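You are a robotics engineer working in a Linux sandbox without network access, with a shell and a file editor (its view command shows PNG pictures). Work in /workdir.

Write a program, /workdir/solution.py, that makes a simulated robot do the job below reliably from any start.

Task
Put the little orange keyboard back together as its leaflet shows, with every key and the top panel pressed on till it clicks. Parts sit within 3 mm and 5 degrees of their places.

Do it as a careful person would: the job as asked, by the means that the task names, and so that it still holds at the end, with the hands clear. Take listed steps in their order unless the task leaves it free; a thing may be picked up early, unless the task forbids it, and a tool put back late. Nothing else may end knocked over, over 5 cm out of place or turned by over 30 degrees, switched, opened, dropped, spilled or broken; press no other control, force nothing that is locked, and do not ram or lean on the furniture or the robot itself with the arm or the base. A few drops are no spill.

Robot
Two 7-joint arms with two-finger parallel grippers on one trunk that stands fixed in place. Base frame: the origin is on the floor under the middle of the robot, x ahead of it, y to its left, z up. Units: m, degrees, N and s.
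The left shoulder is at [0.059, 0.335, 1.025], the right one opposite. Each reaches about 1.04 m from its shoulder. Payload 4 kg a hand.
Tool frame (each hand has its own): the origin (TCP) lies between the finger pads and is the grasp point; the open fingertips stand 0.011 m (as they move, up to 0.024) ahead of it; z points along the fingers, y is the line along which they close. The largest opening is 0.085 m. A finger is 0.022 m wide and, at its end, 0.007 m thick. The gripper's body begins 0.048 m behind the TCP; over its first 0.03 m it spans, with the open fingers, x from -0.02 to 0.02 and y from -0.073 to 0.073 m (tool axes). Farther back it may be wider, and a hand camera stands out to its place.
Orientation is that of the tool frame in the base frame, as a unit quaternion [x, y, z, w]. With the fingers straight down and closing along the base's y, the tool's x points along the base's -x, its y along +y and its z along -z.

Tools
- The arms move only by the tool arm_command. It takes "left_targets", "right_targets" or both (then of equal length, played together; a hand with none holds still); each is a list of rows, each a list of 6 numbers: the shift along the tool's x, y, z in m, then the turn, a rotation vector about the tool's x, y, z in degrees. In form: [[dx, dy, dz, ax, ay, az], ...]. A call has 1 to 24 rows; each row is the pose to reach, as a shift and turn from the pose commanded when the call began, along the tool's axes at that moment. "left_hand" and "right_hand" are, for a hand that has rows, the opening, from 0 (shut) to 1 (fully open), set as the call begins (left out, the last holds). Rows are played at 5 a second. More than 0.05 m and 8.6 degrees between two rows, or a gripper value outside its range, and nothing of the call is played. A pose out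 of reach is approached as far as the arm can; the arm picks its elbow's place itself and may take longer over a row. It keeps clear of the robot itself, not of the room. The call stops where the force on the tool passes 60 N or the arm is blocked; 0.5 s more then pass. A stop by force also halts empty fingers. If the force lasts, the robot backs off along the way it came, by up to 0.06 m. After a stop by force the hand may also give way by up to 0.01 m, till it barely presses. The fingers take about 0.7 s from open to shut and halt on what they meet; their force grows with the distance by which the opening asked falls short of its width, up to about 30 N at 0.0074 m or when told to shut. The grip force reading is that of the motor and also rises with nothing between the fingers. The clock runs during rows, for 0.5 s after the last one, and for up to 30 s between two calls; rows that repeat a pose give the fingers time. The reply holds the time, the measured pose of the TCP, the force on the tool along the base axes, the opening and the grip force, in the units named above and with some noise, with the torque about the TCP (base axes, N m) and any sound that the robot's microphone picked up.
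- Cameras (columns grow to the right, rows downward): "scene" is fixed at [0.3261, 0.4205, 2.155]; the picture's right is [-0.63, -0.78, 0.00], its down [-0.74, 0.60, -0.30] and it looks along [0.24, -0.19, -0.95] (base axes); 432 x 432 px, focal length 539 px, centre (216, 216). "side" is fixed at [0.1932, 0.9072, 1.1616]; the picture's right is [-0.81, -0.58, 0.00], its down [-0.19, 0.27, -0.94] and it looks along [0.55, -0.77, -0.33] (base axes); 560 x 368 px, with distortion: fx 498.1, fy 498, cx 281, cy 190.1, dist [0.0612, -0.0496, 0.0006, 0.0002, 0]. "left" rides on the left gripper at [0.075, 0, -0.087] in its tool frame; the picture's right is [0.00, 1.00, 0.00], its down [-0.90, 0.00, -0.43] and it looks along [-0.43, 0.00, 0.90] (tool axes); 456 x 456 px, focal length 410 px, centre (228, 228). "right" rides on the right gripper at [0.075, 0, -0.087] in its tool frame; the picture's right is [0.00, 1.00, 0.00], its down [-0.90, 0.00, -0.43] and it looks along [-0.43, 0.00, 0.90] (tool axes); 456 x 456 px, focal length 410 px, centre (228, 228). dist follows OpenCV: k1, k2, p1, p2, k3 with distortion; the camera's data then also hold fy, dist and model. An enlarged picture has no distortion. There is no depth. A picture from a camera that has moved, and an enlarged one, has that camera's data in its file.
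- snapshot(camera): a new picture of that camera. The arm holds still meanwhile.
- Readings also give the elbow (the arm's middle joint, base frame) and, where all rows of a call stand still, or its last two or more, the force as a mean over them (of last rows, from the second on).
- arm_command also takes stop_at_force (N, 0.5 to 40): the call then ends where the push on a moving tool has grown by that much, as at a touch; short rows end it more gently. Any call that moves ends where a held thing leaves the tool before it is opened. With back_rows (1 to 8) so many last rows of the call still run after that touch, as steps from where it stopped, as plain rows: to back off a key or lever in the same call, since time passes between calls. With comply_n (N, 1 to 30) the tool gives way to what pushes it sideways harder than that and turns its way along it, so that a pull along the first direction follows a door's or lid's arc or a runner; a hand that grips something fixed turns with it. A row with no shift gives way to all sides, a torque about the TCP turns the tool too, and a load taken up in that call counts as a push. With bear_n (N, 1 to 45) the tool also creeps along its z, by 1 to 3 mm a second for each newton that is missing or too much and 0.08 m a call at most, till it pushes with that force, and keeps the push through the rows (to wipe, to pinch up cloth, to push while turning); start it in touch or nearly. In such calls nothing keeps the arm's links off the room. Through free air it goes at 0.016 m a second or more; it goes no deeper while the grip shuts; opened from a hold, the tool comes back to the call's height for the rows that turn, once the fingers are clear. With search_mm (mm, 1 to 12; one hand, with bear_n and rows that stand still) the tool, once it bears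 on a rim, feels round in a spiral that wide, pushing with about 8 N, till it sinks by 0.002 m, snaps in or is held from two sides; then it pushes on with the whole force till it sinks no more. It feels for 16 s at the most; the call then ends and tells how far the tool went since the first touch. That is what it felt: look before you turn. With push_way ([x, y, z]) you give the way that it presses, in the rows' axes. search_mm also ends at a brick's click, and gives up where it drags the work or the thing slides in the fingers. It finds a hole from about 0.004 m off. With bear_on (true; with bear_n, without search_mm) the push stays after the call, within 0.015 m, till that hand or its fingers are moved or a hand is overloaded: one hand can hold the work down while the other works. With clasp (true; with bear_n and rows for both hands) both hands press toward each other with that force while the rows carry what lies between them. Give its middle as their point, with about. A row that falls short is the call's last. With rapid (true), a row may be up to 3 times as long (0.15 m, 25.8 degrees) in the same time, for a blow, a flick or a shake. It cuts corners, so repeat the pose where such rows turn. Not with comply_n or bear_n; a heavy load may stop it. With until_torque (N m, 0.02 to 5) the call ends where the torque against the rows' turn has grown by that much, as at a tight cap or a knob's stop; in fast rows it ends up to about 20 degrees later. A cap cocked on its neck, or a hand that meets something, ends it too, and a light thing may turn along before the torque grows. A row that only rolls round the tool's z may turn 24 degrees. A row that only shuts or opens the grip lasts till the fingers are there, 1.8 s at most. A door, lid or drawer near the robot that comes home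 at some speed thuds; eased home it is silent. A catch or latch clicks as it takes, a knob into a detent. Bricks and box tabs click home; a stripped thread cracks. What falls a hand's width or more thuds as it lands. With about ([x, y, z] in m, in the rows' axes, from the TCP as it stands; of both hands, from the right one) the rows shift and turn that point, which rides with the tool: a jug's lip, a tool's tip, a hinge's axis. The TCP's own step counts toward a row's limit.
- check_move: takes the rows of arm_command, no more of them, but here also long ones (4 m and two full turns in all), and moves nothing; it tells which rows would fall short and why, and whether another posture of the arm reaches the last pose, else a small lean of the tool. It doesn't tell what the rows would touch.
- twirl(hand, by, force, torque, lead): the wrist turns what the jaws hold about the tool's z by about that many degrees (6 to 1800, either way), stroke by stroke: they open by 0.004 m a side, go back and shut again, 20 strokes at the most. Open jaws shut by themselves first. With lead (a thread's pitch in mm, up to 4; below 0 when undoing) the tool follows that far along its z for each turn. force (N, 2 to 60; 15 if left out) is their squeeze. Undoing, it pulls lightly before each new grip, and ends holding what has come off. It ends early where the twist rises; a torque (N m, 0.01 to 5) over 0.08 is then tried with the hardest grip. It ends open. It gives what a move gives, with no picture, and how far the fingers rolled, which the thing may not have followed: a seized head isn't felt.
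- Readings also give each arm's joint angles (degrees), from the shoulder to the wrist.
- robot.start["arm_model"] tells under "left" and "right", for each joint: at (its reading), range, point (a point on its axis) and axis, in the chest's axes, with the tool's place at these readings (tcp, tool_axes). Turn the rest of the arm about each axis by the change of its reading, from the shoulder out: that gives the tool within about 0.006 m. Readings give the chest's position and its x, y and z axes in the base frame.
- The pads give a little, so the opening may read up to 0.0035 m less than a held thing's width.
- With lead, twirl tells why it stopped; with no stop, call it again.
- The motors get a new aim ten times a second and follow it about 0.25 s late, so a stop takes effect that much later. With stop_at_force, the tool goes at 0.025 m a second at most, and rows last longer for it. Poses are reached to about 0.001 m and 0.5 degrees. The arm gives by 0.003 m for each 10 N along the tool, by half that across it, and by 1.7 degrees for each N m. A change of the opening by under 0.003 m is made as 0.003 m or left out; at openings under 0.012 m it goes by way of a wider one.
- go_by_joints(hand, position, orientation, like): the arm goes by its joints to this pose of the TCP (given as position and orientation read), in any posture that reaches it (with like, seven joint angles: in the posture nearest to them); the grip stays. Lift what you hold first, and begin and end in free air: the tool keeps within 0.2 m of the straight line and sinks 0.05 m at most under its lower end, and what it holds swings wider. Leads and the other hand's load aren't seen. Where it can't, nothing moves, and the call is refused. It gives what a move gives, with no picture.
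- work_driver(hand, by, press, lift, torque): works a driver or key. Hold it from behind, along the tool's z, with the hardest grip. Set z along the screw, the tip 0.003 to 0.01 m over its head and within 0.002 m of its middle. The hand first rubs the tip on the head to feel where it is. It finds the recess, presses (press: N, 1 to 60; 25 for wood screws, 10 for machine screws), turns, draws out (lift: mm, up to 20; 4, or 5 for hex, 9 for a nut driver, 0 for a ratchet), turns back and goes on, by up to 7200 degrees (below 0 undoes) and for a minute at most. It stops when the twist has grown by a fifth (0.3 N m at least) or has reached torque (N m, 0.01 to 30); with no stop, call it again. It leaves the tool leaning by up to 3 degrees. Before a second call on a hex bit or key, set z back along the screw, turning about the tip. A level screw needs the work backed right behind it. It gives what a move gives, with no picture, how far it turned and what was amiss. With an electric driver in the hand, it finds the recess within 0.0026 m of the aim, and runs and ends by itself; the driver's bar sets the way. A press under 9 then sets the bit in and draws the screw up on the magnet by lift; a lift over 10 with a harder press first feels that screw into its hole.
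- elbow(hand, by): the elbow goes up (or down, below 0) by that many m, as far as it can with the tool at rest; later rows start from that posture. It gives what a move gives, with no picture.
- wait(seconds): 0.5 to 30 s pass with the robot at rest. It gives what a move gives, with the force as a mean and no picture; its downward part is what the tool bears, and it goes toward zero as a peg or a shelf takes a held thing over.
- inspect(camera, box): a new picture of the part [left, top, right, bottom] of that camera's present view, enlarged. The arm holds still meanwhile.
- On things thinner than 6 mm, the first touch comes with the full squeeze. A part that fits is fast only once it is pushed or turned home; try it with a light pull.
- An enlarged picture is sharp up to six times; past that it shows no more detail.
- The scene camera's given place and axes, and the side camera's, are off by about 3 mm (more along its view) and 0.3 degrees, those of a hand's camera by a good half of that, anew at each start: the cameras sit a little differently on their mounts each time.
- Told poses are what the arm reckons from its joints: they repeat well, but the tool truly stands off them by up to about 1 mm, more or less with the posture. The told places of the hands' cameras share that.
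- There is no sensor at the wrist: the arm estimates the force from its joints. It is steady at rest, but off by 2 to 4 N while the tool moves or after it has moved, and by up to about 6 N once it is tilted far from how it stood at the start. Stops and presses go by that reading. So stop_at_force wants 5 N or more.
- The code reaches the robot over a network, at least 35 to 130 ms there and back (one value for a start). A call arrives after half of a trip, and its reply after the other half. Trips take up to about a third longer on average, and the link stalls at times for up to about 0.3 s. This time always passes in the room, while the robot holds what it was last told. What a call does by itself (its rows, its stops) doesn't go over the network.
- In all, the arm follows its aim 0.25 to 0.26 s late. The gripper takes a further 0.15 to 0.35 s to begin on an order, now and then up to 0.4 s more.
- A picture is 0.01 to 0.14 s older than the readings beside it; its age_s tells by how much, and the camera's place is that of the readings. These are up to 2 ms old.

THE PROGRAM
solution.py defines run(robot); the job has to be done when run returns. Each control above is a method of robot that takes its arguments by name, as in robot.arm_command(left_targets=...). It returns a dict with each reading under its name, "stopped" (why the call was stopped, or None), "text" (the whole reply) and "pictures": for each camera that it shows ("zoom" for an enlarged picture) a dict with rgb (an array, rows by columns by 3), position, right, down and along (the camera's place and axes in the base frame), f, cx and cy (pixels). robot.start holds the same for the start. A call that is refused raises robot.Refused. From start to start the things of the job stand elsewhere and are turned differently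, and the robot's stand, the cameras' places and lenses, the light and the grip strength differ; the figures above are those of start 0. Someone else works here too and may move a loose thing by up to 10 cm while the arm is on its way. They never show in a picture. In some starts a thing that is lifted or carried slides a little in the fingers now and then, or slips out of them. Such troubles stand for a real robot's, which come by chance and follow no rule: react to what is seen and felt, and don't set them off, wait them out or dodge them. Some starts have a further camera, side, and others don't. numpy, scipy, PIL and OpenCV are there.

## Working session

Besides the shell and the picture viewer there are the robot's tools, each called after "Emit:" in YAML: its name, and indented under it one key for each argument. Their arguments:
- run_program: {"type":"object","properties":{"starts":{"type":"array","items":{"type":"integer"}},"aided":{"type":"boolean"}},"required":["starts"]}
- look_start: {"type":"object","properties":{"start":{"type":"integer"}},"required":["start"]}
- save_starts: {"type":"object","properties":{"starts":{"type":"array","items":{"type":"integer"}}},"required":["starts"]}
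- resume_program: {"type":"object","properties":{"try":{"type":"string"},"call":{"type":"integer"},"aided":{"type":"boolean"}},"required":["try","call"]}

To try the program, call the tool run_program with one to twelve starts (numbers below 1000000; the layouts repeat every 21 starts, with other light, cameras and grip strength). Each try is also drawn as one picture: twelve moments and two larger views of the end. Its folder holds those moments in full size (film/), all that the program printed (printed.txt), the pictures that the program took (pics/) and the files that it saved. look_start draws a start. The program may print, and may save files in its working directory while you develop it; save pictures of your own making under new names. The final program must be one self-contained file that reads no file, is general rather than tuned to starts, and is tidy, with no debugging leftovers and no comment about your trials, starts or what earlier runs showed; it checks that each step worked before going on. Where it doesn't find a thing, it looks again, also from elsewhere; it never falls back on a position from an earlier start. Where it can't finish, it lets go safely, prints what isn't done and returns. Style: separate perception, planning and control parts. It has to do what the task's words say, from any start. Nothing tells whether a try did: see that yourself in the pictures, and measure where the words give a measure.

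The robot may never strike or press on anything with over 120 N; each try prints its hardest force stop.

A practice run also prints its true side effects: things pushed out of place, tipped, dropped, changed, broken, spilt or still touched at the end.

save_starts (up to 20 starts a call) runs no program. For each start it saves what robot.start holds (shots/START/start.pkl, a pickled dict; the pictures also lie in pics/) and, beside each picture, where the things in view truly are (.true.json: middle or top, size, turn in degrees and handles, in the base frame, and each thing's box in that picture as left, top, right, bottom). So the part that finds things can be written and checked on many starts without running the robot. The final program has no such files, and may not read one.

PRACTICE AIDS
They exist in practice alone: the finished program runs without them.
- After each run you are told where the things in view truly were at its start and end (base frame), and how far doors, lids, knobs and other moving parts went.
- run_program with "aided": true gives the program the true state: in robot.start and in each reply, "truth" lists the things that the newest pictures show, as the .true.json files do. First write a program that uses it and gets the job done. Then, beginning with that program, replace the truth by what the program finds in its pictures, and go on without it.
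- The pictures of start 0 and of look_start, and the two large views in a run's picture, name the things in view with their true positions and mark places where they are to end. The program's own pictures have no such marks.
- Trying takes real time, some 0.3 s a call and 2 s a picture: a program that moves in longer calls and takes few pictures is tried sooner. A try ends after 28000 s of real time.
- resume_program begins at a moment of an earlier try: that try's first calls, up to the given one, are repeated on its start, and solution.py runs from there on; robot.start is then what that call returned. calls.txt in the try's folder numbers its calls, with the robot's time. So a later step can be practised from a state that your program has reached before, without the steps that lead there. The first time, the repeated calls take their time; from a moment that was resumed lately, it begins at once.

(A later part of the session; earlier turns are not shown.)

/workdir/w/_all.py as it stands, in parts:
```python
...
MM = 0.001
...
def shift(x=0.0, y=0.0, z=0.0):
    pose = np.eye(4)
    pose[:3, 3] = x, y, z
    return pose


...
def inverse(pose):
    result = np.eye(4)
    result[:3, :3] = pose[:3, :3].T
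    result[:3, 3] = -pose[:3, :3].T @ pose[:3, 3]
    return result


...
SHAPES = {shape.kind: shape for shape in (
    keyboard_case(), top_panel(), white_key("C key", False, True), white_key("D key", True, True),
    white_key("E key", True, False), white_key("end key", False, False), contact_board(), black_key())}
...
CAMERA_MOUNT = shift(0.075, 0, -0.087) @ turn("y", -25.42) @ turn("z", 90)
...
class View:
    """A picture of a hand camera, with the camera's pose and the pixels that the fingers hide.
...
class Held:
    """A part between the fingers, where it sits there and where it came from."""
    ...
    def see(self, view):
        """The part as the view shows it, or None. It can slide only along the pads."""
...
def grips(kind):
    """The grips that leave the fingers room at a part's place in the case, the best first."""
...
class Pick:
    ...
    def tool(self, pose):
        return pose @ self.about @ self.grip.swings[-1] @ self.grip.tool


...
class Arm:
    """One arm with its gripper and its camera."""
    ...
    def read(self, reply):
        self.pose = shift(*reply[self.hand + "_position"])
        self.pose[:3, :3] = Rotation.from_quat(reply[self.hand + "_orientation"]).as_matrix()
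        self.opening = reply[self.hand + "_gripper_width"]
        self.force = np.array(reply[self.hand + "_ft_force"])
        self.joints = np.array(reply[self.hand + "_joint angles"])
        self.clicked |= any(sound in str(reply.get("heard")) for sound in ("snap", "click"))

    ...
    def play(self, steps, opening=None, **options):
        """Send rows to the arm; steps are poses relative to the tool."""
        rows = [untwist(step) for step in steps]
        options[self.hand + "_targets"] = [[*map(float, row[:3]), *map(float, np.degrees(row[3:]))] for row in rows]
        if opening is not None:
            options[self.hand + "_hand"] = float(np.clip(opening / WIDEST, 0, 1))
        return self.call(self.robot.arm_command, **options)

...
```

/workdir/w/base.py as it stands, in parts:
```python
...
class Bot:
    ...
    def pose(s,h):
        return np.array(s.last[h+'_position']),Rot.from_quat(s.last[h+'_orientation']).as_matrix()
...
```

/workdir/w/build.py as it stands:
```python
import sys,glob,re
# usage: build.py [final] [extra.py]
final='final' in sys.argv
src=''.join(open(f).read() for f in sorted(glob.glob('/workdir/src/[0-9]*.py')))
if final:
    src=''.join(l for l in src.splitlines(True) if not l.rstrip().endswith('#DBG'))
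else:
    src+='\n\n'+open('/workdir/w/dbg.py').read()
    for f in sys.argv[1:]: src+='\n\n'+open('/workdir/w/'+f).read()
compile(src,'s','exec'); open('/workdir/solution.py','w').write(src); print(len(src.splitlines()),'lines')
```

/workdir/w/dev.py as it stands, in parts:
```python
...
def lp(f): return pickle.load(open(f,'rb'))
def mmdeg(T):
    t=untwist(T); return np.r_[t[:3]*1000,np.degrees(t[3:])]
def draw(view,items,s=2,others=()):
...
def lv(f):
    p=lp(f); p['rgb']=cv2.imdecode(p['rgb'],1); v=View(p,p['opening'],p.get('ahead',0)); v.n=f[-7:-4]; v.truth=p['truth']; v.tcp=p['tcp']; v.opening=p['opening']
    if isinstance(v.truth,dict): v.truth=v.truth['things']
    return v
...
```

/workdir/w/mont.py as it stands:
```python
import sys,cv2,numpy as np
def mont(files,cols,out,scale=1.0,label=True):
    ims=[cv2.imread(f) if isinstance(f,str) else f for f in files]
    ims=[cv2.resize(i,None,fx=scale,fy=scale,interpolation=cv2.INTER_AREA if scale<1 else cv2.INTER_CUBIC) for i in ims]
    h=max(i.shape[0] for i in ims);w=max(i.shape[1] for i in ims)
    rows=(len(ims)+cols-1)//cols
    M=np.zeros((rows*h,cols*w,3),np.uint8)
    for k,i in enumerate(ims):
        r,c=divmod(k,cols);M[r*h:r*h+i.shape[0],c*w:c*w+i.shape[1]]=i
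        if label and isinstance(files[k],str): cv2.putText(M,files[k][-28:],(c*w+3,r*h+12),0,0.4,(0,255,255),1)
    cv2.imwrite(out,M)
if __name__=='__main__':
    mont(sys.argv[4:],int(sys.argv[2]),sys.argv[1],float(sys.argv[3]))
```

```bash
cd /workdir; awk '/gripped 1(1[89]|2[0-9]) /,/at place 1[56]/' runs/022_start8/log.txt | cut -c1-110 | grep -v -E "^   (case|again|between)|slid 1" | head -75
```

```text
   gripped 121 [-0.35  1.64  0.8  -0.03  0.08 -1.42] 0.935
   held 122 [ 0.11  0.12  1.09 -0.01  0.62 -0.06] 0.935
   rel [ 0.55 -3.41 40.01  0.14  1.16 -0.09]
   held 123 [ 0.33  0.01  0.88 -0.01  0.65 -0.  ] 0.935
   rel [ 0.9  -0.46 30.27 -0.17  1.13  0.47]
   held 124 [-0.1  -0.    0.6  -0.01  0.27 -0.01] 0.911
   rel [ 0.11  0.57 19.6   0.14  0.21 -0.06]
TROUBLE the E key has slid too far in the fingers
      ! 597.100 None stopped in row 1 (right hand): the force on the tool changed by as muc []
stray 125 E key [ 692.94 -174.95  740.97] []
take E key [ 693.73 -175.14  741.01] -1.508 right cost 0.000 skew 0 [-46.    0.   10.5] room 20.000
   gripped 128 [ 0.17  1.16  1.07 -0.01 -0.01 -1.97] 1.000
   held 129 [ 0.02  0.09  0.52 -0.01  0.26 -0.01] 1.000
   rel [ 1.2  -0.17 39.31 -0.11  0.48 -0.24]
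   held 130 [ 0.81  0.16  5.37  0.02  3.19 -0.13] 1.000
   rel [ 1.04 -0.89 32.7   0.13  3.33 -0.36]
TROUBLE the E key has slid too far in the fingers
      ! 622.200 None stopped in row 1 (right hand): the force on the tool changed by as muc []
stray 131 E key [ 694.02 -173.4   740.79] []
take E key [ 694.06 -173.18  740.91] -2.492 right cost 0.000 skew 0 [-46.    0.   10.5] room 20.000
   gripped 134 [ 0.31  1.41  0.5  -0.02  0.02 -1.65] 1.000
   held 135 [ 0.14  0.06  0.25 -0.01  0.2  -0.02] 1.000
   rel [ 0.4   1.07 40.87  0.15 -0.    0.  ]
   held 136 [ 0.54  0.14  3.55 -0.01  2.13 -0.09] 1.000
   rel [ 1.48 -0.16 31.95  0.17  2.26 -0.11]
TROUBLE the E key has slid too far in the fingers
      ! 645.400 None stopped in row 1 (right hand): the force on the tool changed by as muc []
stray 137 E key [ 693.98 -171.74  741.09] []
take E key [ 693.58 -171.95  740.87] -3.991 right cost 0.000 skew 0 [-46.    0.   10.5] room 20.000
   gripped 140 [-0.69  1.57  0.26 -0.01  0.12 -1.5 ] 1.000
   held 141 [ 0.26  0.08  0.98 -0.01  0.67 -0.03] 1.000
   rel [ 1.01  0.23 40.34 -0.13  0.57 -0.39]
   held 142 [ 0.42  0.09  2.65 -0.01  1.61 -0.07] 1.000
   rel [ 1.01 -0.82 31.31  0.14  2.01 -0.08]
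TROUBLE the E key has slid too far in the fingers
      ! 669.400 None stopped in row 1 (right hand): the force on the tool changed by as muc []
stray 143 E key [ 693.37 -170.57  740.86] []
take E key [ 693.96 -170.29  740.97] -4.849 right cost 0.000 skew 0 [-46.    0.   10.5] room 20.000
   gripped 146 [ 0.01  1.55  1.12  0.01  0.01 -1.52] 1.000
   held 147 [ 0.32  0.1   1.02  0.01  0.69 -0.04] 1.000
   rel [ 0.95  0.26 40.76 -0.06  0.47 -0.02]
   held 148 [ 0.09 -0.   -0.75  0.01 -2.55  0.  ] 1.000
   rel [ 0.95 -0.96 30.52  0.24 -2.28 -0.  ]
   held 149 [-1.12  0.06  2.31 -0.    2.63 -0.04] 1.000
   rel [-0.52  0.76 20.04 -0.13  2.69  0.15]
TROUBLE the E key has slid too far in the fingers
      ! 695.300 None stopped in row 1 (right hand): the force on the tool changed by as muc []
stray 150 E key [ 694.05 -168.95  741.08] []
take E key [ 694.56 -168.29  740.96] -5.822 right cost 0.000 skew 0 [-46.    0.   10.5] room 20.000
   gripped 153 [-1.4   1.33  0.4  -0.02  0.1  -1.83] 1.000
   held 154 [ 0.24  0.08  0.99 -0.01  0.66 -0.04] 1.000
   rel [-1.05  0.95 40.2   0.18  0.97  0.25]
   held 155 [ 0.26  0.05  1.07 -0.01  0.7  -0.03] 1.000
   rel [ 0.66 -0.96 30.19 -0.22  0.73  0.16]
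   held 156 [-2.12 -0.04  0.1   0.01 -1.1   0.02] 1.000
   rel [-1.54  0.21 19.81 -0.04 -0.74 -0.34]
      ! 715.600 None stopped in row 1 (right hand): the force on the tool changed by as muc []
   held 157 [-0.83 -0.05 -0.93  0.    0.2   0.15] 1.000
   rel [-2.62  0.33  9.08  0.32 -0.29 -0.07]
   !! again 2.670 9.487
   held 158 [-0.64  0.06  0.46 -0.01  0.05 -0.  ] 0.994
   rel [-0.77  0.77 20.32 -0.12  0.07  0.01]
      ! 718.000 None stopped in row 1 (right hand): the force on the tool changed by as muc []
   held 159 [-0.12  0.   -0.02  0.   -0.    0.07] 0.994
   rel [-0.93  0.58 19.45  0.03 -0.14 -0.29]
   at place 160 [-0.06 -0.16  2.05  0.03 -0.1  -0.12] 1.000
```

```bash
cd /workdir; cat > w/x3.py <<'E'
exec(open('/workdir/w/dev.py').read())
g=grips('E key')[0]; sh=SHAPES['E key']
v=lv('runs/022_start8/v128.pkl'); h=Held(v,sh,g); ims=[draw(v,[(sh,v.tool@h.in_hand)],s=2)]
raw=[cv2.resize(v.rgb[...,::-1].astype(np.uint8),None,fx=2,fy=2,interpolation=cv2.INTER_CUBIC)]
for n in (129,130):
    v=lv('runs/022_start8/v%03d.pkl'%n); s=h.see(v); ims.append(draw(v,[(sh,s.pose)],s=2)); raw.append(cv2.resize(v.rgb[...,::-1].astype(np.uint8),None,fx=2,fy=2,interpolation=cv2.INTER_CUBIC))
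mont([i[80:800,250:670] for i in ims]+[raw[2][80:800,250:670]],4,'w/a.png',1)
E
rm -f w/a.png; python3 w/x3.py
```

```text
   gripped 128 [ 0.17  1.16  1.07 -0.01 -0.01 -1.97] 1.000
   held 129 [ 0.02  0.09  0.52 -0.01  0.26 -0.01] 1.000
   held 130 [ 0.81  0.16  5.37  0.02  3.19 -0.13] 1.000
   !! slid 130 E key [ 0.81  0.16  5.37  0.02  3.19 -0.13] 1.000
```

View /workdir/w/a.png

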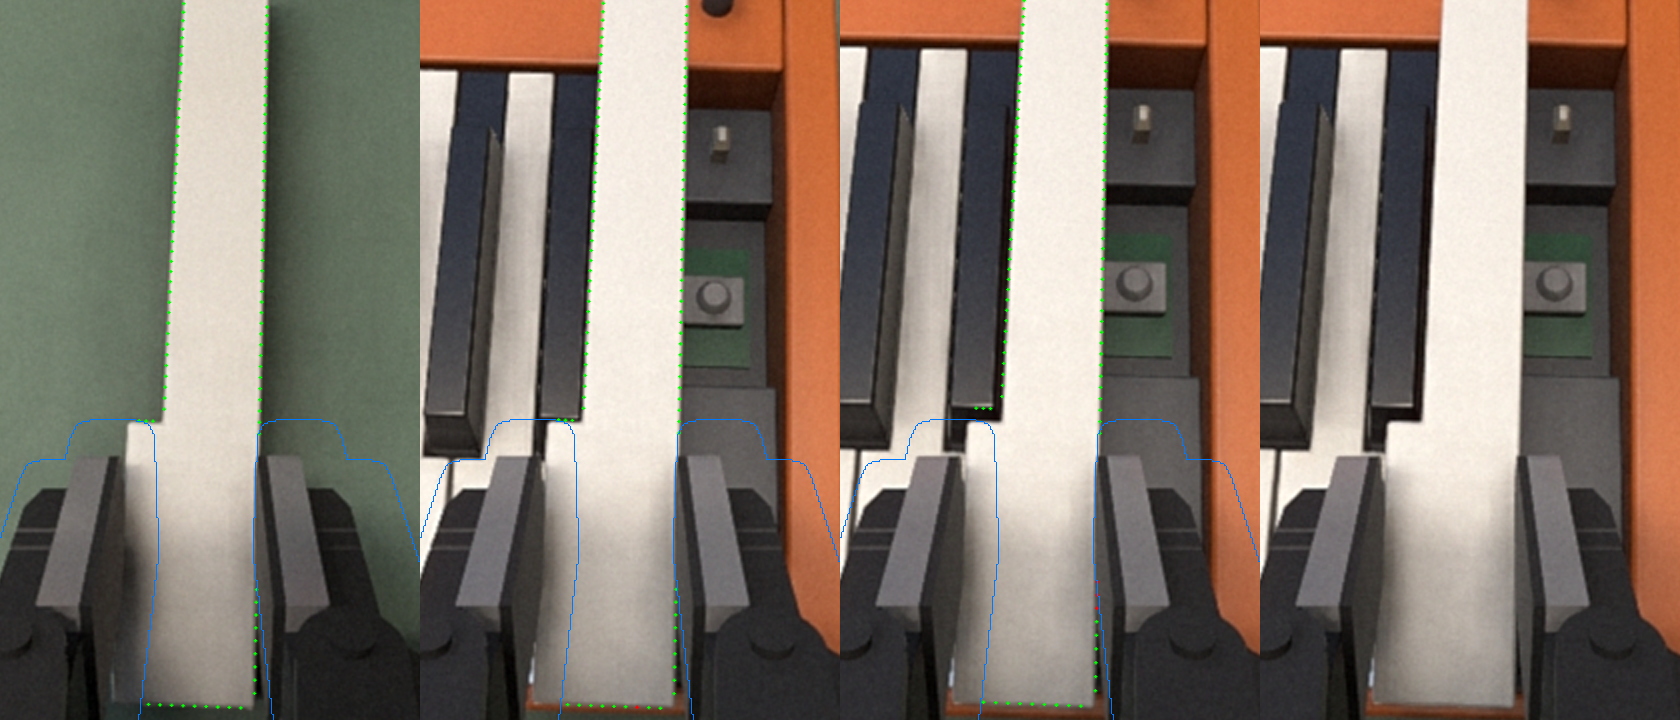

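```bash
cd /workdir; grep -n -E " 22[0-2]\.[0-9] s" runs/022_start1/calls.txt; cat > w/e3.py <<'E'
def run(robot):
    arm = Arm(robot, 'right'); C = [arm.pose.copy()]; home = arm.pose.copy()
    def go(*poses, tag='', **o):
        arm.play([inverse(C[0]) @ p for p in poses], **o); C[0] = poses[-1]
        e = (arm.pose - C[0])[:3, 3] * 1000; r = np.degrees(Rotation.from_matrix(arm.pose[:3,:3] @ C[0][:3,:3].T).as_rotvec())
        print(tag, ((C[0] - home)[:3, 3] * 1000).round(1), 'err', e.round(1), r.round(2), arm.joints)
    at = lambda x, y, z: shift(x * MM, y * MM, z * MM) @ home
    for p in [(0,0,0),(0,0,0),(0,0,10),(0,0,20),(0,0,10),(0,0,0),(0,0,-10),(2,0,-10),(0,0,-10),(0,2,-10),(0,0,-10),(0,-2,-10),(0,-1,-10),(0,0,-10),(0,1,-10)]:
        go(at(*p))
    for p in [(0,0,10),(0,0,-10),(2,0,-10),(0,2,-10)]:
        go(at(*p), at(*p), at(*p), at(*p), tag='hold')
    for p in [(0,0,10),(0,0,-10),(2,0,-10),(0,2,-10)]:
        p = np.array(p)
        go(*[at(*(p + np.array(d))) for d in [(2,2,0),(-1.5,1.5,0),(-1.2,-1.2,0),(.8,-.8,0),(.4,.4,0),(0,0,0)]], tag='dither')
    for k in range(2):
        go(at(0,0,20), tag='up')
        for z in (12, 6, 0, -4, -8, -12): go(at(0,0,z), tag='steps', stop_at_force=8)
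E
python3 w/build.py e3.py
```

```text
135:135 220.7 s arm_command
136:136 220.7 s snapshot
137:137 221.8 s arm_command
138:138 221.8 s snapshot
1627 lines
```

Emit:
resume_program:
  try: "022_start1"
  call: 135

```text
start 1: the program ran to its end; ended at 256 s after 37 calls; force stops 0; side effects: kb black3 is still touched; picture: runs/023_start1/film.png
truly, at the start (base frame, m): keyboard case middle [0.714, 0.081, 0.764], turned -89.0 degrees; contact board middle [0.834, 0.367, 0.745], turned -96.0 degrees; black key middle [0.735, 0.477, 0.753], turned -79.0 degrees; black key middle [0.616, 0.523, 0.753], turned -55.0 degrees; black key middle [0.647, -0.265, 0.753], turned -101.0 degrees; black key middle [0.692, -0.333, 0.753], turned -89.0 degrees; black key middle [0.588, -0.386, 0.753], turned -60.0 degrees; white key middle [0.728, -0.119, 0.748], turned -85.0 degrees; white key middle [0.665, 0.248, 0.748], turned -82.0 degrees; white key middle [0.716, 0.349, 0.748], turned -90.0 degrees; white key middle [0.648, 0.406, 0.748], turned -97.0 degrees; white key middle [0.727, -0.068, 0.748], turned -87.0 degrees; white key middle [0.707, -0.217, 0.748], turned -94.0 degrees; white key middle [0.669, -0.166, 0.748], turned -89.0 degrees; white key middle [0.715, 0.303, 0.748], turned -89.0 degrees; top panel middle [0.882, -0.204, 0.749], turned -70.0 degrees
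truly, at the end (base frame, m): keyboard case middle [0.714, 0.08, 0.764], turned -89.0 degrees; contact board middle [0.719, 0.081, 0.753], turned 91.0 degrees; black key middle [0.721, 0.151, 0.773], turned -89.0 degrees; black key middle [0.616, 0.523, 0.753], turned -55.0 degrees; black key middle [0.721, 0.127, 0.773], turned -89.0 degrees; black key middle [0.725, 0.077, 0.798], turned -89.0 degrees; black key middle [0.588, -0.386, 0.753], turned -60.0 degrees; white key middle [0.728, -0.119, 0.748], turned -85.0 degrees; white key middle [0.665, 0.248, 0.748], turned -82.0 degrees; white key middle [0.716, 0.349, 0.748], turned -90.0 degrees; white key middle [0.648, 0.406, 0.748], turned -97.0 degrees; white key middle [0.727, -0.068, 0.748], turned -87.0 degrees; white key middle [0.707, -0.217, 0.748], turned -94.0 degrees; white key middle [0.669, -0.166, 0.748], turned -89.0 degrees; white key middle [0.715, 0.303, 0.748], turned -89.0 degrees; top panel middle [0.882, -0.204, 0.749], turned -70.0 degrees
[ 0.  -0.6 -0.7] [ 0.16 -0.   -0.43] [ 64.8  62.8  46.   72.9 -24.2  25.8 -30.9]
 [  0.   1. -10.] err [-0.7 -0.1 -0.7] [ 0.16 -0.   -0.43] [ 65.   62.9  46.1  72.8 -24.2  25.9 -31.1]
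hold [ 0.  0. 10.] err [-0.4 -0.4 -0.6] [ 0.05 -0.   -0.47] [ 65.5  61.5  47.9  72.5 -25.7  28.  -29.2]
hold [  0.   0. -10.] err [-0.6 -0.7 -0.8] [ 0.05 -0.   -0.47] [ 65.3  63.1  47.1  73.  -26.1  26.  -29.5]
hold [  2.   0. -10.] err [-0.3 -0.4 -0.6] [ 0.05 -0.   -0.47] [ 65.   63.2  47.   72.5 -26.1  26.2 -29.5]
hold [  0.   2. -10.] err [-0.5 -0.1 -0.4] [ 0.16 -0.   -0.43] [ 65.3  63.3  47.2  72.5 -26.1  26.4 -29.8]
dither [ 0.  0. 10.] err [-0.4 -0.1 -1.3] [ 0.05 -0.   -0.47] [ 65.5  61.5  47.7  72.5 -25.3  27.9 -29.5]
dither [  0.   0. -10.] err [-0.3 -0.4 -0.7] [ 0.05 -0.   -0.47] [ 65.2  63.1  46.9  72.9 -25.7  26.  -29.8]
dither [  2.   0. -10.] err [-0.3 -0.3 -0.6] [ 0.16 -0.   -0.43] [ 64.9  63.2  46.8  72.5 -25.6  26.2 -29.9]
dither [  0.   2. -10.] err [-0.3  0.  -0.8] [ 0.05 -0.   -0.47] [ 65.3  63.2  46.9  72.5 -25.5  26.2 -30.2]
up [ 0.  0. 20.] err [-0.4 -0.5 -0.5] [-0.06  0.11 -0.51] [ 65.4  60.5  47.8  72.1 -24.4  29.  -29.8]
steps [ 0.  0. 12.] err [-0.7 -0.8 -0.7] [ 0.05 -0.   -0.47] [ 65.4  61.1  47.4  72.6 -24.6  28.  -29.8]
steps [0. 0. 6.] err [-0.6 -0.8 -0.3] [ 0.05 -0.   -0.47] [ 65.3  61.6  47.2  72.6 -24.7  27.5 -30. ]
steps [0. 0. 0.] err [-0.4 -0.7 -0.1] [ 0.05 -0.   -0.47] [ 65.2  62.1  46.9  72.8 -24.9  26.8 -30. ]
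steps [ 0.  0. -4.] err [-0.2 -1.1 -0.8] [ 0.05 -0.   -0.47] [ 65.1  62.4  46.7  72.9 -25.   26.4 -30.1]
steps [ 0.  0. -8.] err [-0.2 -1.1 -0.9] [ 0.05 -0.   -0.47] [ 65.   62.7  46.6  73.  -25.1  26.  -30.2]
steps [  0.   0. -12.] err [-0.1 -0.7 -1. ] [ 0.05 -0.   -0.47] [ 65.   63.1  46.4  73.  -25.2  25.6 -30.3]
up [ 0.  0. 20.] err [-0.7 -0.8 -0.5] [ 0.05 -0.   -0.47] [ 65.3  60.3  47.5  72.3 -23.9  28.7 -30. ]
steps [ 0.  0. 12.] err [-0.1 -0.5 -1.3] [ 0.05 -0.   -0.47] [ 65.2  61.2  47.2  72.3 -24.1  28.  -30.2]
steps [0. 0. 6.] err [-0.2 -0.5 -0.8] [ 0.05 -0.   -0.47] [ 65.1  61.6  46.9  72.5 -24.3  27.4 -30.3]
steps [0. 0. 0.] err [ 0.2 -0.2 -0.1] [ 0.05 -0.   -0.47] [ 65.   62.   46.7  72.6 -24.4  26.8 -30.4]
steps [ 0.  0. -4.] err [ 0.1 -0.5 -0.8] [ 0.05 -0.   -0.47] [ 65.   62.4  46.5  72.7 -24.5  26.4 -30.5]
steps [ 0.  0. -8.] err [ 0.  -0.7 -1. ] [ 0.05 -0.   -0.47] [ 64.9  62.7  46.4  72.8 -24.6  26.  -30.5]
steps [  0.   0. -12.] err [-0.1 -1.5 -1.3] [ 0.05 -0.   -0.47] [ 64.8  63.   46.1  73.1 -24.7  25.5 -30.5]
```

```bash
cd /workdir; head -16 runs/023_start1/printed.txt
```

```text
 [0. 0. 0.] err [-0.2 -0.5 -0.2] [0. 0. 0.] [ 64.8  61.7  46.2  73.  -24.3  26.3 -29.8]
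 [0. 0. 0.] err [-0.1 -0.5 -0.2] [0. 0. 0.] [ 64.8  61.7  46.2  73.  -24.3  26.3 -29.8]
 [ 0.  0. 10.] err [-0.2 -0.2 -0.7] [0. 0. 0.] [ 64.9  60.9  46.5  72.7 -23.9  27.4 -29.8]
 [ 0.  0. 20.] err [-0.5 -0.2 -0.3] [0. 0. 0.] [ 65.   60.1  46.8  72.4 -23.5  28.3 -29.7]
 [ 0.  0. 10.] err [-0.6 -1.1 -0.6] [0. 0. 0.] [ 64.9  60.8  46.4  73.  -23.8  27.  -29.8]
 [0. 0. 0.] err [-0.7 -0.6 -0.7] [0. 0. 0.] [ 64.8  61.7  46.   73.  -24.   26.3 -30. ]
 [  0.   0. -10.] err [-0.7 -0.3 -1. ] [0. 0. 0.] [ 64.7  62.6  45.6  73.2 -24.2  25.2 -30.2]
 [  2.   0. -10.] err [-0.3 -0.4 -1.1] [0. 0. 0.] [ 64.4  62.7  45.6  72.7 -24.2  25.5 -30.2]
 [  0.   0. -10.] err [-0.5 -0.2 -0.4] [0. 0. 0.] [ 64.6  62.5  45.6  73.2 -24.2  25.3 -30.2]
 [  0.   2. -10.] err [-0.5  0.  -0.2] [0. 0. 0.] [ 64.8  62.7  45.8  72.7 -24.2  25.7 -30.5]
 [  0.   0. -10.] err [-0.8 -0.9 -0.1] [ 0.19 -0.   -0.54] [ 64.8  62.6  45.9  73.1 -24.2  25.6 -30.8]
 [  0.  -2. -10.] err [-0.7 -0.5 -0.5] [ 0.05 -0.   -0.47] [ 64.8  62.5  45.9  73.4 -24.2  25.4 -30.7]
 [  0.  -1. -10.] err [-0.4 -0.5 -0.4] [ 0.16 -0.   -0.43] [ 64.8  62.7  46.   73.1 -24.2  25.6 -30.8]
 [  0.   0. -10.] err [ 0.  -0.6 -0.7] [ 0.16 -0.   -0.43] [ 64.8  62.8  46.   72.9 -24.2  25.8 -30.9]
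 [  0.   1. -10.] err [-0.7 -0.1 -0.7] [ 0.16 -0.   -0.43] [ 65.   62.9  46.1  72.8 -24.2  25.9 -31.1]
hold [ 0.  0. 10.] err [-0.4 -0.4 -0.6] [ 0.05 -0.   -0.47] [ 65.5  61.5  47.9  72.5 -25.7  28.  -29.2]
```

```bash
cd /workdir; awk '/gripped 3[789] /,/at place 4[7-9]/' runs/022_start5/log.txt | cut -c1-110 | grep -v -E "^   (again|between)|!! slid"; echo; awk '/gripped 8[0-2] /,0' runs/022_start11/log.txt | cut -c1-110 | grep -v -E "^   (again|between)|!! slid"; echo;  awk '/gripped (69|70) /,/at place 7/' runs/022_start11/log.txt | cut -c1-110 | grep -v -E "^   (again|between)|!! slid"
```

```text
   gripped 39 [-1.3   0.34  1.07  0.    0.02 -0.56] 0.980
   held 40 [-0.13  0.05  0.34  0.04  0.13 -0.07] 1.000
   case 40 [ 0.28 -0.05  0.27 -0.03 -0.25  0.06] 0.872
   rel [ 1.42  1.28 40.89  0.03  0.42 -0.2 ]
   held 41 [ 0.01  0.04  0.13  0.04  0.14 -0.05] 1.000
   case 41 [ 0.07  0.29 -0.35 -0.04 -0.21 -0.07] 0.874
   rel [ 0.34  0.19 30.41  0.25  0.34 -0.24]
   held 42 [-0.02 -0.04  0.55  0.06 -1.97 -0.11] 1.000
   case 42 [ 0.03  0.28 -0.29  0.05 -0.04  0.02] 0.863
   rel [ 1.45  1.11 15.73  0.24 -2.15  0.05]
   held 43 [ 0.27  0.09  0.9   0.08 -3.74  0.06] 1.000
   case 43 [-0.15  0.05 -0.15 -0.04 -0.03 -0.02] 0.857
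   rel [ 2.14  0.78 14.79 -0.23 -3.75  0.08]
   !! again 2.306 17.831
   held 44 [-0.21  0.07 -1.18  0.13 -5.46  0.1 ] 1.000
   case 44 [ 0.18  0.11  0.14 -0.02 -0.03 -0.02] 0.883
   rel [ 2.27  0.89 14.21  0.26 -5.18  0.05]
   held 45 [ 1.04 -0.07 -0.37  0.06 -3.34 -0.  ] 0.961
   case 45 [ 0.21 -0.41  0.28 -0.07 -0.04 -0.  ] 0.875
   rel [ 2.65  0.84 12.86 -0.13 -3.48  0.36]
   held 46 [-0.52  0.   -0.14  0.09 -4.06  0.09] 0.947
   case 46 [ 0.03  0.15 -0.19 -0.02  0.11  0.02] 0.890
   rel [ 1.6   0.68 12.82  0.02 -4.18  0.28]
   held 47 [-0.1  -0.11  0.14  0.07 -0.85  0.01] 0.917
   case 47 [ 0.02  0.56  0.04 -0.06  0.01 -0.06] 0.892
   rel [-0.5   0.42  2.82  0.05 -0.53  0.12]
   case 48 [-0.37 -0.28  0.03  0.08  0.36 -0.05] 0.876
   at place 48 [-0.71  0.16  1.8   0.05  0.53 -0.47] 0.985

   gripped 81 [ 1.64 -0.16  0.31  0.01  0.03  1.02] 1.000
   held 82 [ 0.19 -0.04  0.36  0.01  0.28  0.01] 1.000
   case 82 [-1.94 -3.76 -1.17 -0.26 -0.46 -0.18] 0.883
   rel [ 0.62  2.34 39.49  0.11  0.84  0.4 ]
   held 83 [-0.11 -0.07  0.32  0.02  0.12  0.04] 1.000
   case 83 [-0.01  0.35  0.08  0.02 -0.13 -0.01] 0.887
   rel [-1.17 -0.77 30.56 -0.05  0.46 -0.09]
   held 84 [ 0.07  0.05  0.19  0.01  0.13 -0.04] 1.000
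   case 84 [ 0.17 -0.11  0.57  0.01 -0.03  0.02] 0.906
   rel [-1.95 -0.66 18.53 -0.03  0.56 -0.03]
   held 85 [-0.1  -0.03  0.1   0.02 -0.    0.02] 1.000
   case 85 [-0.28 -0.11 -0.38 -0.    0.03  0.01] 0.893
   rel [ 0.19 -0.88 19.37 -0.11 -0.08  0.12]
      ! 374.900 pop stopped in row 1 (right hand): the force on the tool changed by as muc []
   held 86 [ 0.18  0.03  0.18  0.02 -4.68 -0.29] 1.000
   case 86 [ 0.11  0.01  0.29  0.01 -0.1   0.03] 0.839
   rel [ 0.69 -1.7  20.15 -0.16 -4.84 -0.23]
   !! again 2.035 26.085
   held 87 [ 0.   -0.03 -0.27  0.   -0.33  0.01] 1.000
   case 87 [-0.05 -0.14  0.09 -0.1   0.13  0.  ] 0.877
   rel [-1.15 -0.17 19.93  0.61 -0.39  0.07]
   held 88 [-0.04  0.12 -0.34 -0.01 -0.08 -0.07] 1.000
   case 88 [-0.22 -0.27 -0.12  0.23  0.05  0.16] 0.889
   rel [-0.14  0.05  5.09 -0.49 -0.2  -0.01]
   case 89 [-0.06 -0.61 -0.27 -0.12  0.33  0.06] 0.912
   at place 89 [ 0.81  0.16  5.54 -0.06 -1.26 -0.05] 1.000
stray 90 C key [706.56 114.99 759.68] ['C key']

   gripped 70 [ 1.72  0.14  1.25  0.04  0.04 -0.32] 1.000
   held 71 [ 0.26  0.09  1.06  0.02  0.69 -0.02] 0.902
   case 71 [ 2.1   3.68  1.07 -0.04 -0.14 -0.  ] 0.910
   rel [-2.39 -4.31 38.75 -0.14  1.06  0.36]
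   held 72 [ 0.15 -0.17  2.33  0.02  1.3   0.09] 0.964
   case 72 [ 0.08  0.02  0.21 -0.04 -0.08 -0.01] 0.934
   rel [-0.93  0.33 32.13  0.06  1.37  0.07]
   held 73 [-1.83  0.01  1.9  -0.02  0.01 -0.  ] 1.000
   case 73 [ 0.13 -0.06 -0.09  0.06 -0.18  0.05] 0.912
   rel [-2.96 -0.07 20.62 -0.04  0.61  0.04]
   held 74 [ 1.64  0.14 -5.32  0.02 -4.8  -0.13] 1.000
   case 74 [-0.07  0.08 -0.19  0.09 -0.04  0.02] 0.861
   rel [ 2.34  0.53 18.23  0.15 -4.64 -0.15]
   held 75 [ 0.07  0.04 -0.07  0.    0.45 -0.01] 0.986
   case 75 [ 0.38  0.1  -0.06 -0.03  0.01  0.03] 0.892
   rel [-1.71 -0.54 18.09 -0.23  0.73 -0.  ]
   held 76 [-0.04  0.09 -0.3   0.    0.06 -0.05] 1.000
   case 76 [-0.09 -0.02  0.11  0.25  0.04  0.03] 0.883
   rel [ 0.38 -0.05  4.87 -0.37  0.13 -0.14]
   case 77 [-0.21  0.09 -0.38 -0.05  0.27 -0.05] 0.889
   at place 77 [-0.1   0.07  2.09  0.01  0.23 -0.11] 1.000
```

```bash
cd /workdir; cat > w/x4.py <<'E'
exec(open('/workdir/w/dev.py').read())
for run,ns in (('022_start11',range(82,89)),('022_start5',range(40,48)),('022_start1',range(36,45))):
    v0=lv('runs/%s/v%03d.pkl'%(run,ns[0])); print(run)
    for n in ns:
        v=lv('runs/%s/v%03d.pkl'%(run,n)); p=lp('runs/%s/v%03d.pkl'%(run,n))
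        print(n,(v.tcp-v0.tcp)[:3,3]*1000,'cam-tcp',(v.tool-v.tcp)[:3,3]*1000, np.degrees(Rotation.from_matrix(v.tool[:3,:3]@v0.tool[:3,:3].T).as_rotvec()),p.get('age_s'))
ims=[cv2.resize(lv('runs/022_start11/v%03d.pkl'%n).rgb[...,::-1].astype(np.uint8),None,fx=2,fy=2,interpolation=cv2.INTER_CUBIC)[0:800,270:650] for n in (84,85,86,87,88)]
mont(ims,5,'w/a.png',1)
E
rm -f w/a.png; python3 w/x4.py; awk '$1>366 && $1<380' runs/022_start11/trace.txt
```

```text
022_start11
82 [0. 0. 0.] cam-tcp [-0.98 -0.99 -0.04] [0. 0. 0.] 0.047
83 [-2.2 -2.4 -9.8] cam-tcp [-1.03 -0.65  0.04] [-0.19 -0.62 -0.54] 0.018
84 [ -3.1  -2.2 -22. ] cam-tcp [-0.81 -1.02  0.64] [-0.17 -0.68 -0.42] 0.04
85 [ -1.5  -2.7 -21.5] cam-tcp [-0.82 -1.   -0.06] [-0.3  -1.28 -0.28] 0.047
86 [ -1.9  -3.6 -25. ] cam-tcp [-0.86 -0.65  0.34] [-0.38 -1.46 -0.31] 0.029
87 [ -0.8  -2.5 -20.5] cam-tcp [-1.02 -0.97  0.41] [ 0.51  3.41 -0.  ] 0.036
88 [  0.1  -2.6 -34.6] cam-tcp [-0.86 -0.86  0.17] [-0.33  3.78  0.11] 0.048
022_start5
40 [0. 0. 0.] cam-tcp [0.55 0.49 0.27] [0. 0. 0.] 0.033
41 [ -1.7  -1.  -11.2] cam-tcp [0.73 0.67 0.35] [ 0.14 -0.44 -0.05] 0.04
42 [ -1.3  -0.4 -27.7] cam-tcp [0.64 1.11 0.04] [ 0.11 -0.99  0.37] 0.03
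43 [ -0.3  -0.4 -30.3] cam-tcp [0.39 1.1  0.04] [-0.43  1.13  0.32] 0.037
44 [  1.4  -0.7 -29.8] cam-tcp [ 0.5   1.33 -0.14] [-0.02  5.13  0.21] 0.037
45 [  3.1  -0.5 -29.8] cam-tcp [0.79 0.91 0.23] [-0.49 10.14  0.49] 0.037
46 [  3.9  -0.7 -30. ] cam-tcp [0.93 1.08 0.11] [-0.36 13.6   0.36] 0.038
47 [  4.7  -0.2 -38.2] cam-tcp [ 0.96  1.15 -0.01] [-0.35 18.12  0.13] 0.051
022_start1
36 [0. 0. 0.] cam-tcp [ 0.38 -1.07 -0.34] [0. 0. 0.] 0.082
37 [ -3.5  -0.5 -10.3] cam-tcp [ 0.77 -0.9   0.56] [ 0.02  0.   -0.53] 0.105
38 [ -1.5   1.5 -26.2] cam-tcp [ 0.45 -1.26  0.35] [-0.2  -0.33 -0.03] 0.085
39 [ -1.9   0.5 -29.5] cam-tcp [ 0.33 -1.39  0.14] [-0.12 -0.53 -0.57] 0.101
40 [ -3.8  -0.5 -29.6] cam-tcp [ 0.66 -1.13  0.36] [-0.59 -0.39 -0.54] 0.103
41 [ -2.6   1.7 -26.2] cam-tcp [ 0.82 -1.45  0.24] [-0.09 -0.57 -0.04] 0.095
42 [ -1.3   0.3 -29.6] cam-tcp [ 0.81 -1.39  0.15] [-0.61 -1.12 -0.49] 0.108
43 [ -3.    0.4 -29.7] cam-tcp [ 0.04 -1.12  0.24] [-0.42 -0.73 -0.04] 0.1
44 [ -4.4   0.4 -29.5] cam-tcp [ 0.86 -1.25  0.14] [-0.54 -1.34 -0.52] 0.104
 367.7 r [ 649 -128  837] yaw 2 w 22.4 J [ 43  43  26 109   3  -6 -30] E [ 27 -14 133] F [ 0 -1  0] move_held carry set_on_pegs
 370.4 r [654 123 835] yaw -3 w 22.4 J [ 68  62  41  69  -6  32 -53] E [ 21   2 122] F [ 0 -2  0] move_held carry set_on_pegs
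 371.6 r [652 121 825] yaw -3 w 22.4 J [ 69  63  42  70  -6  31 -55] E [ 20   2 121] F [ 0 -1  1] move_held lower set_on_pegs
 372.7 r [651 121 813] yaw -3 w 22.4 J [ 69  64  42  70  -6  29 -55] E [ 20   2 120] F [-1 -1  1] move_held lower set_on_pegs
 373.5 r [653 120 813] yaw -3 w 22.4 J [ 70  64  42  70  -6  29 -55] E [ 20   3 120] F [-1  0  0] move_held lower set_on_pegs
 374.9 r [652 119 810] yaw -3 w 22.4 J [ 70  65  43  71  -6  28 -56] E [ 20   3 120] F [ 2 -1  0] move_held lower set_on_pegs
 375.9 r [653 120 814] yaw -3 w 22.4 J [ 65  63  38  67  -7  33 -51] E [ 22   1 121] F [0 0 0] move_held lower set_on_pegs
 377.1 r [654 120 800] yaw -2 w 22.4 J [ 65  64  38  66  -7  33 -51] E [ 23   1 120] F [2 2 2] move_held lower set_on_pegs
 378.6 r [654 120 800] yaw -3 w 26.4 J [ 64  64  37  66  -7  34 -51] E [ 23   1 121] F [0 0 0] set_opening let_go set_on_pegs
 379.5 r [654 120 830] yaw -3 w 26.4 J [ 64  61  37  66  -6  36 -50] E [ 23   0 122] F [0 0 0] let_go set_on_pegs persist
```

View /workdir/w/a.png

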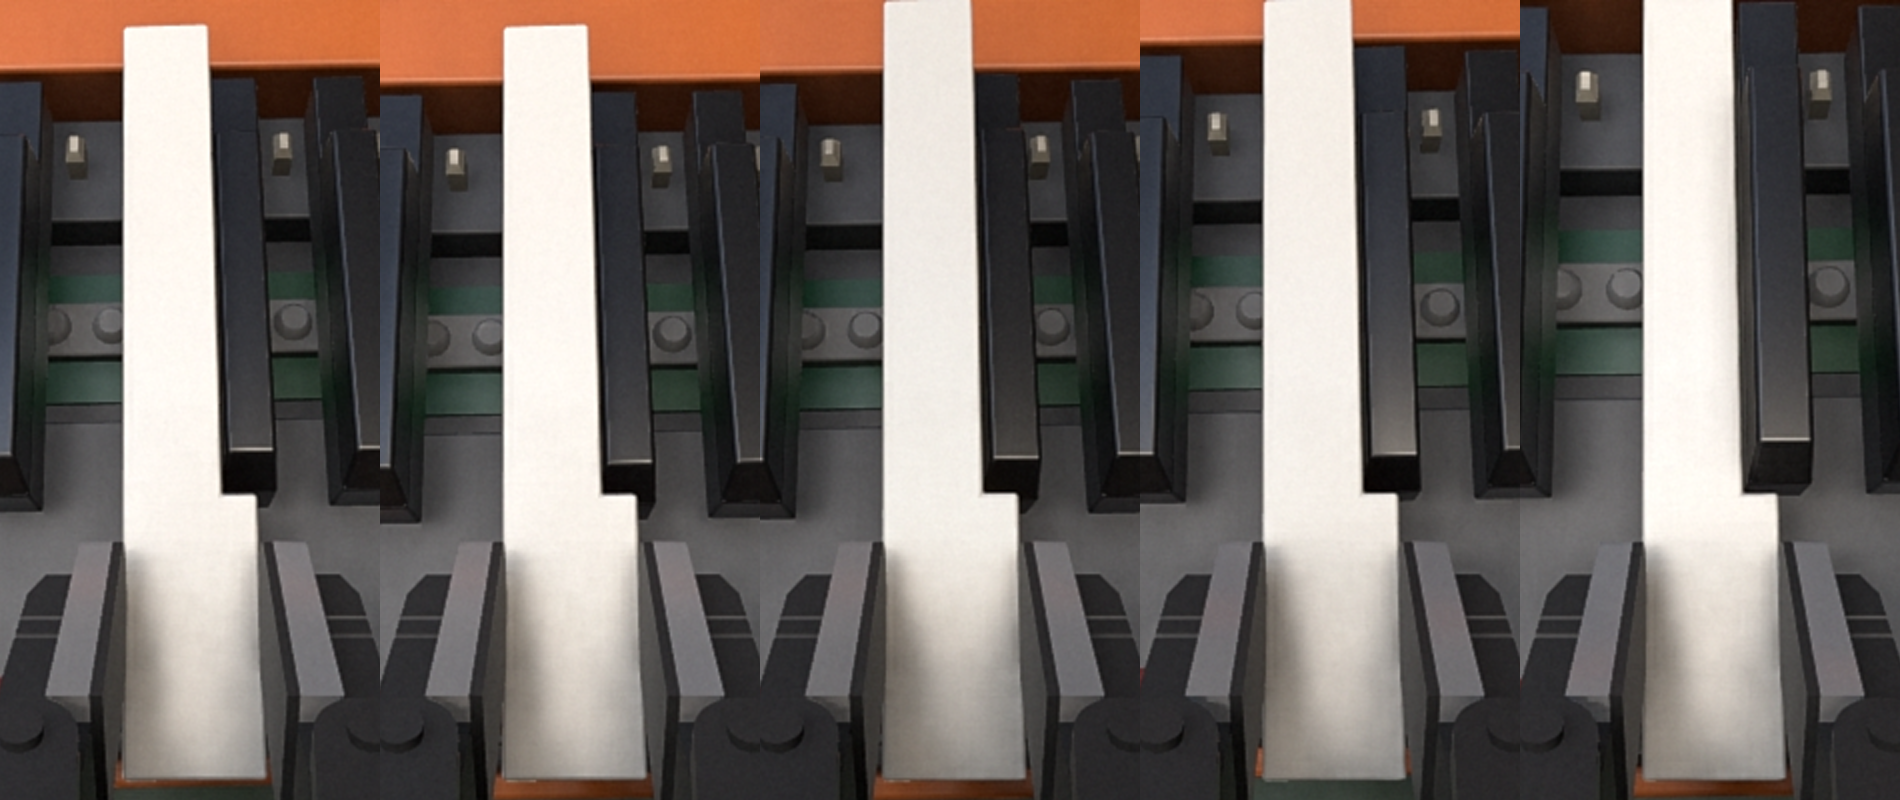

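```bash
cd /workdir; cat > w/x5.py <<'E'
exec(open('/workdir/w/dev.py').read())
ims=[]
for run,n in (('022_start2',8),('022_start8',1),('022_start1',160),('022_start5',142)):
    fs=sorted(glob.glob('runs/%s/v*.pkl'%run))
    if n>100:
        f=[f for f in fs if 0.05<lp(f)['opening']<0.07][0]
    else: f='runs/%s/v%03d.pkl'%(run,n)
    v=lv(f); print(f,v.opening,v.f,v.rgb.shape)
    ims.append(cv2.resize(v.rgb[240:,:,::-1].astype(np.uint8),None,fx=2,fy=2,interpolation=cv2.INTER_CUBIC))
mont(ims,2,'w/a.png',1)
for s in range(0,20):
    st=lp('shots/%d/start.pkl'%s)
    for h in ('left','right'):
        T=shift(*st[h+'_position']); T[:3,:3]=Rotation.from_quat(st[h+'_orientation']).as_matrix()
        p=st['pictures'][h]; v=View(p,0.085)
        print(s,h,mmdeg(inverse(CAMERA_MOUNT)@inverse(T)@v.pose),p['f'],p['rgb'].shape[:2],p.get('dist'),end='   ')
    print()
E
rm -f w/a.png; python3 w/x5.py
```

```text
runs/022_start2/v008.pkl 0.0304 410.2 (456, 456, 3)
runs/022_start8/v001.pkl 0.0851 410.2 (456, 456, 3)
runs/022_start1/v158.pkl 0.0601 410.2 (456, 456, 3)
runs/022_start5/v142.pkl 0.0605 410.2 (456, 456, 3)
0 left [-0.08 -0.22  0.06 -0.07 -0.11 -0.01] 410.2 (456, 456) None   0 right [-0.13  0.9   0.43 -0.05 -0.11  0.05] 410.2 (456, 456) None   
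1 left [-0.07 -0.32 -0.26 -0.12  0.03  0.11] 410.2 (456, 456) None   1 right [-1.05 -0.05  0.03 -0.08 -0.04  0.  ] 410.2 (456, 456) None   
2 left [-0.25 -0.09 -0.04 -0.04 -0.02 -0.05] 410.2 (456, 456) None   2 right [-0.15  0.89 -0.02 -0.02  0.01 -0.04] 410.2 (456, 456) None   
3 left [ 0.05  0.04 -0.09 -0.07 -0.09  0.01] 410.2 (456, 456) None   3 right [ 1.    0.35 -0.11 -0.01 -0.08  0.03] 410.2 (456, 456) None   
4 left [-0.3   0.09 -0.18 -0.04  0.05 -0.03] 410.2 (456, 456) None   4 right [ 0.68  1.12  0.25 -0.06  0.09 -0.01] 410.2 (456, 456) None   
5 left [-0.25  0.27 -0.09 -0.13 -0.   -0.15] 410.2 (456, 456) None   5 right [ 1.    0.76  0.2  -0.07  0.04 -0.12] 410.2 (456, 456) None   
6 left [-0.1   0.31 -0.24  0.01 -0.01  0.03] 410.2 (456, 456) None   6 right [ 0.75  0.54  0.15 -0.04 -0.01  0.01] 410.2 (456, 456) None   
7 left [ 0.2  -0.18 -0.09 -0.12 -0.06  0.05] 410.2 (456, 456) None   7 right [-0.75 -0.73 -0.79 -0.1   0.02 -0.  ] 410.2 (456, 456) None   
8 left [ 0.1  -0.14 -0.4  -0.05  0.04  0.02] 410.2 (456, 456) None   8 right [ 0.    0.68  0.21 -0.12  0.07  0.02] 410.2 (456, 456) None   
9 left [ 0.2   0.04 -0.31 -0.1  -0.02  0.07] 410.2 (456, 456) None   9 right [-0.83  0.18 -0.2  -0.03 -0.08  0.06] 410.2 (456, 456) None   
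10 left [ 0.2  -0.1  -0.32 -0.07  0.02  0.05] 410.2 (456, 456) None   10 right [-0.72  0.17 -0.3  -0.07  0.09  0.08] 410.2 (456, 456) None   
11 left [-0.1   0.12 -0.49 -0.01 -0.02 -0.03] 410.2 (456, 456) None   11 right [-0.9  -0.41 -0.3   0.02 -0.05 -0.07] 410.2 (456, 456) None   
12 left [ 0.05  0.04 -0.09 -0.06 -0.06 -0.  ] 410.2 (456, 456) None   12 right [ 1.12  0.08 -0.46 -0.01 -0.1  -0.07] 410.2 (456, 456) None   
13 left [-0.07 -0.05 -0.36 -0.09  0.16  0.03] 410.2 (456, 456) None   13 right [-1.1   0.04 -0.31 -0.06  0.08  0.06] 410.2 (456, 456) None   
14 left [ 0.33 -0.13 -0.01 -0.08 -0.05 -0.05] 410.2 (456, 456) None   14 right [ 0.85 -0.05 -0.13 -0.13 -0.07 -0.11] 410.2 (456, 456) None   
15 left [ 0.   -0.05 -0.13  0.01 -0.03  0.07] 410.2 (456, 456) None   15 right [ 0.12 -1.17 -0.56 -0.05 -0.04 -0.04] 410.2 (456, 456) None   
16 left [ 0.15  0.13 -0.27 -0.04  0.    0.  ] 410.2 (456, 456) None   16 right [ 0.05 -0.73 -0.63  0.03  0.03  0.03] 410.2 (456, 456) None   
17 left [ 0.1   0.13 -0.22 -0.04 -0.06  0.  ] 410.2 (456, 456) None   17 right [-0.73  0.12 -0.44 -0.08 -0.01  0.02] 410.2 (456, 456) None   
18 left [ 0.    0.18  0.03 -0.09  0.04 -0.11] 410.2 (456, 456) None   18 right [ 0.1   0.98 -0.03 -0.04  0.05 -0.03] 410.2 (456, 456) None   
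19 left [ 0.   -0.   -0.06 -0.02 -0.03  0.05] 410.2 (456, 456) None   19 right [ 0.85 -0.41 -0.14 -0.    0.    0.08] 410.2 (456, 456) None   
```

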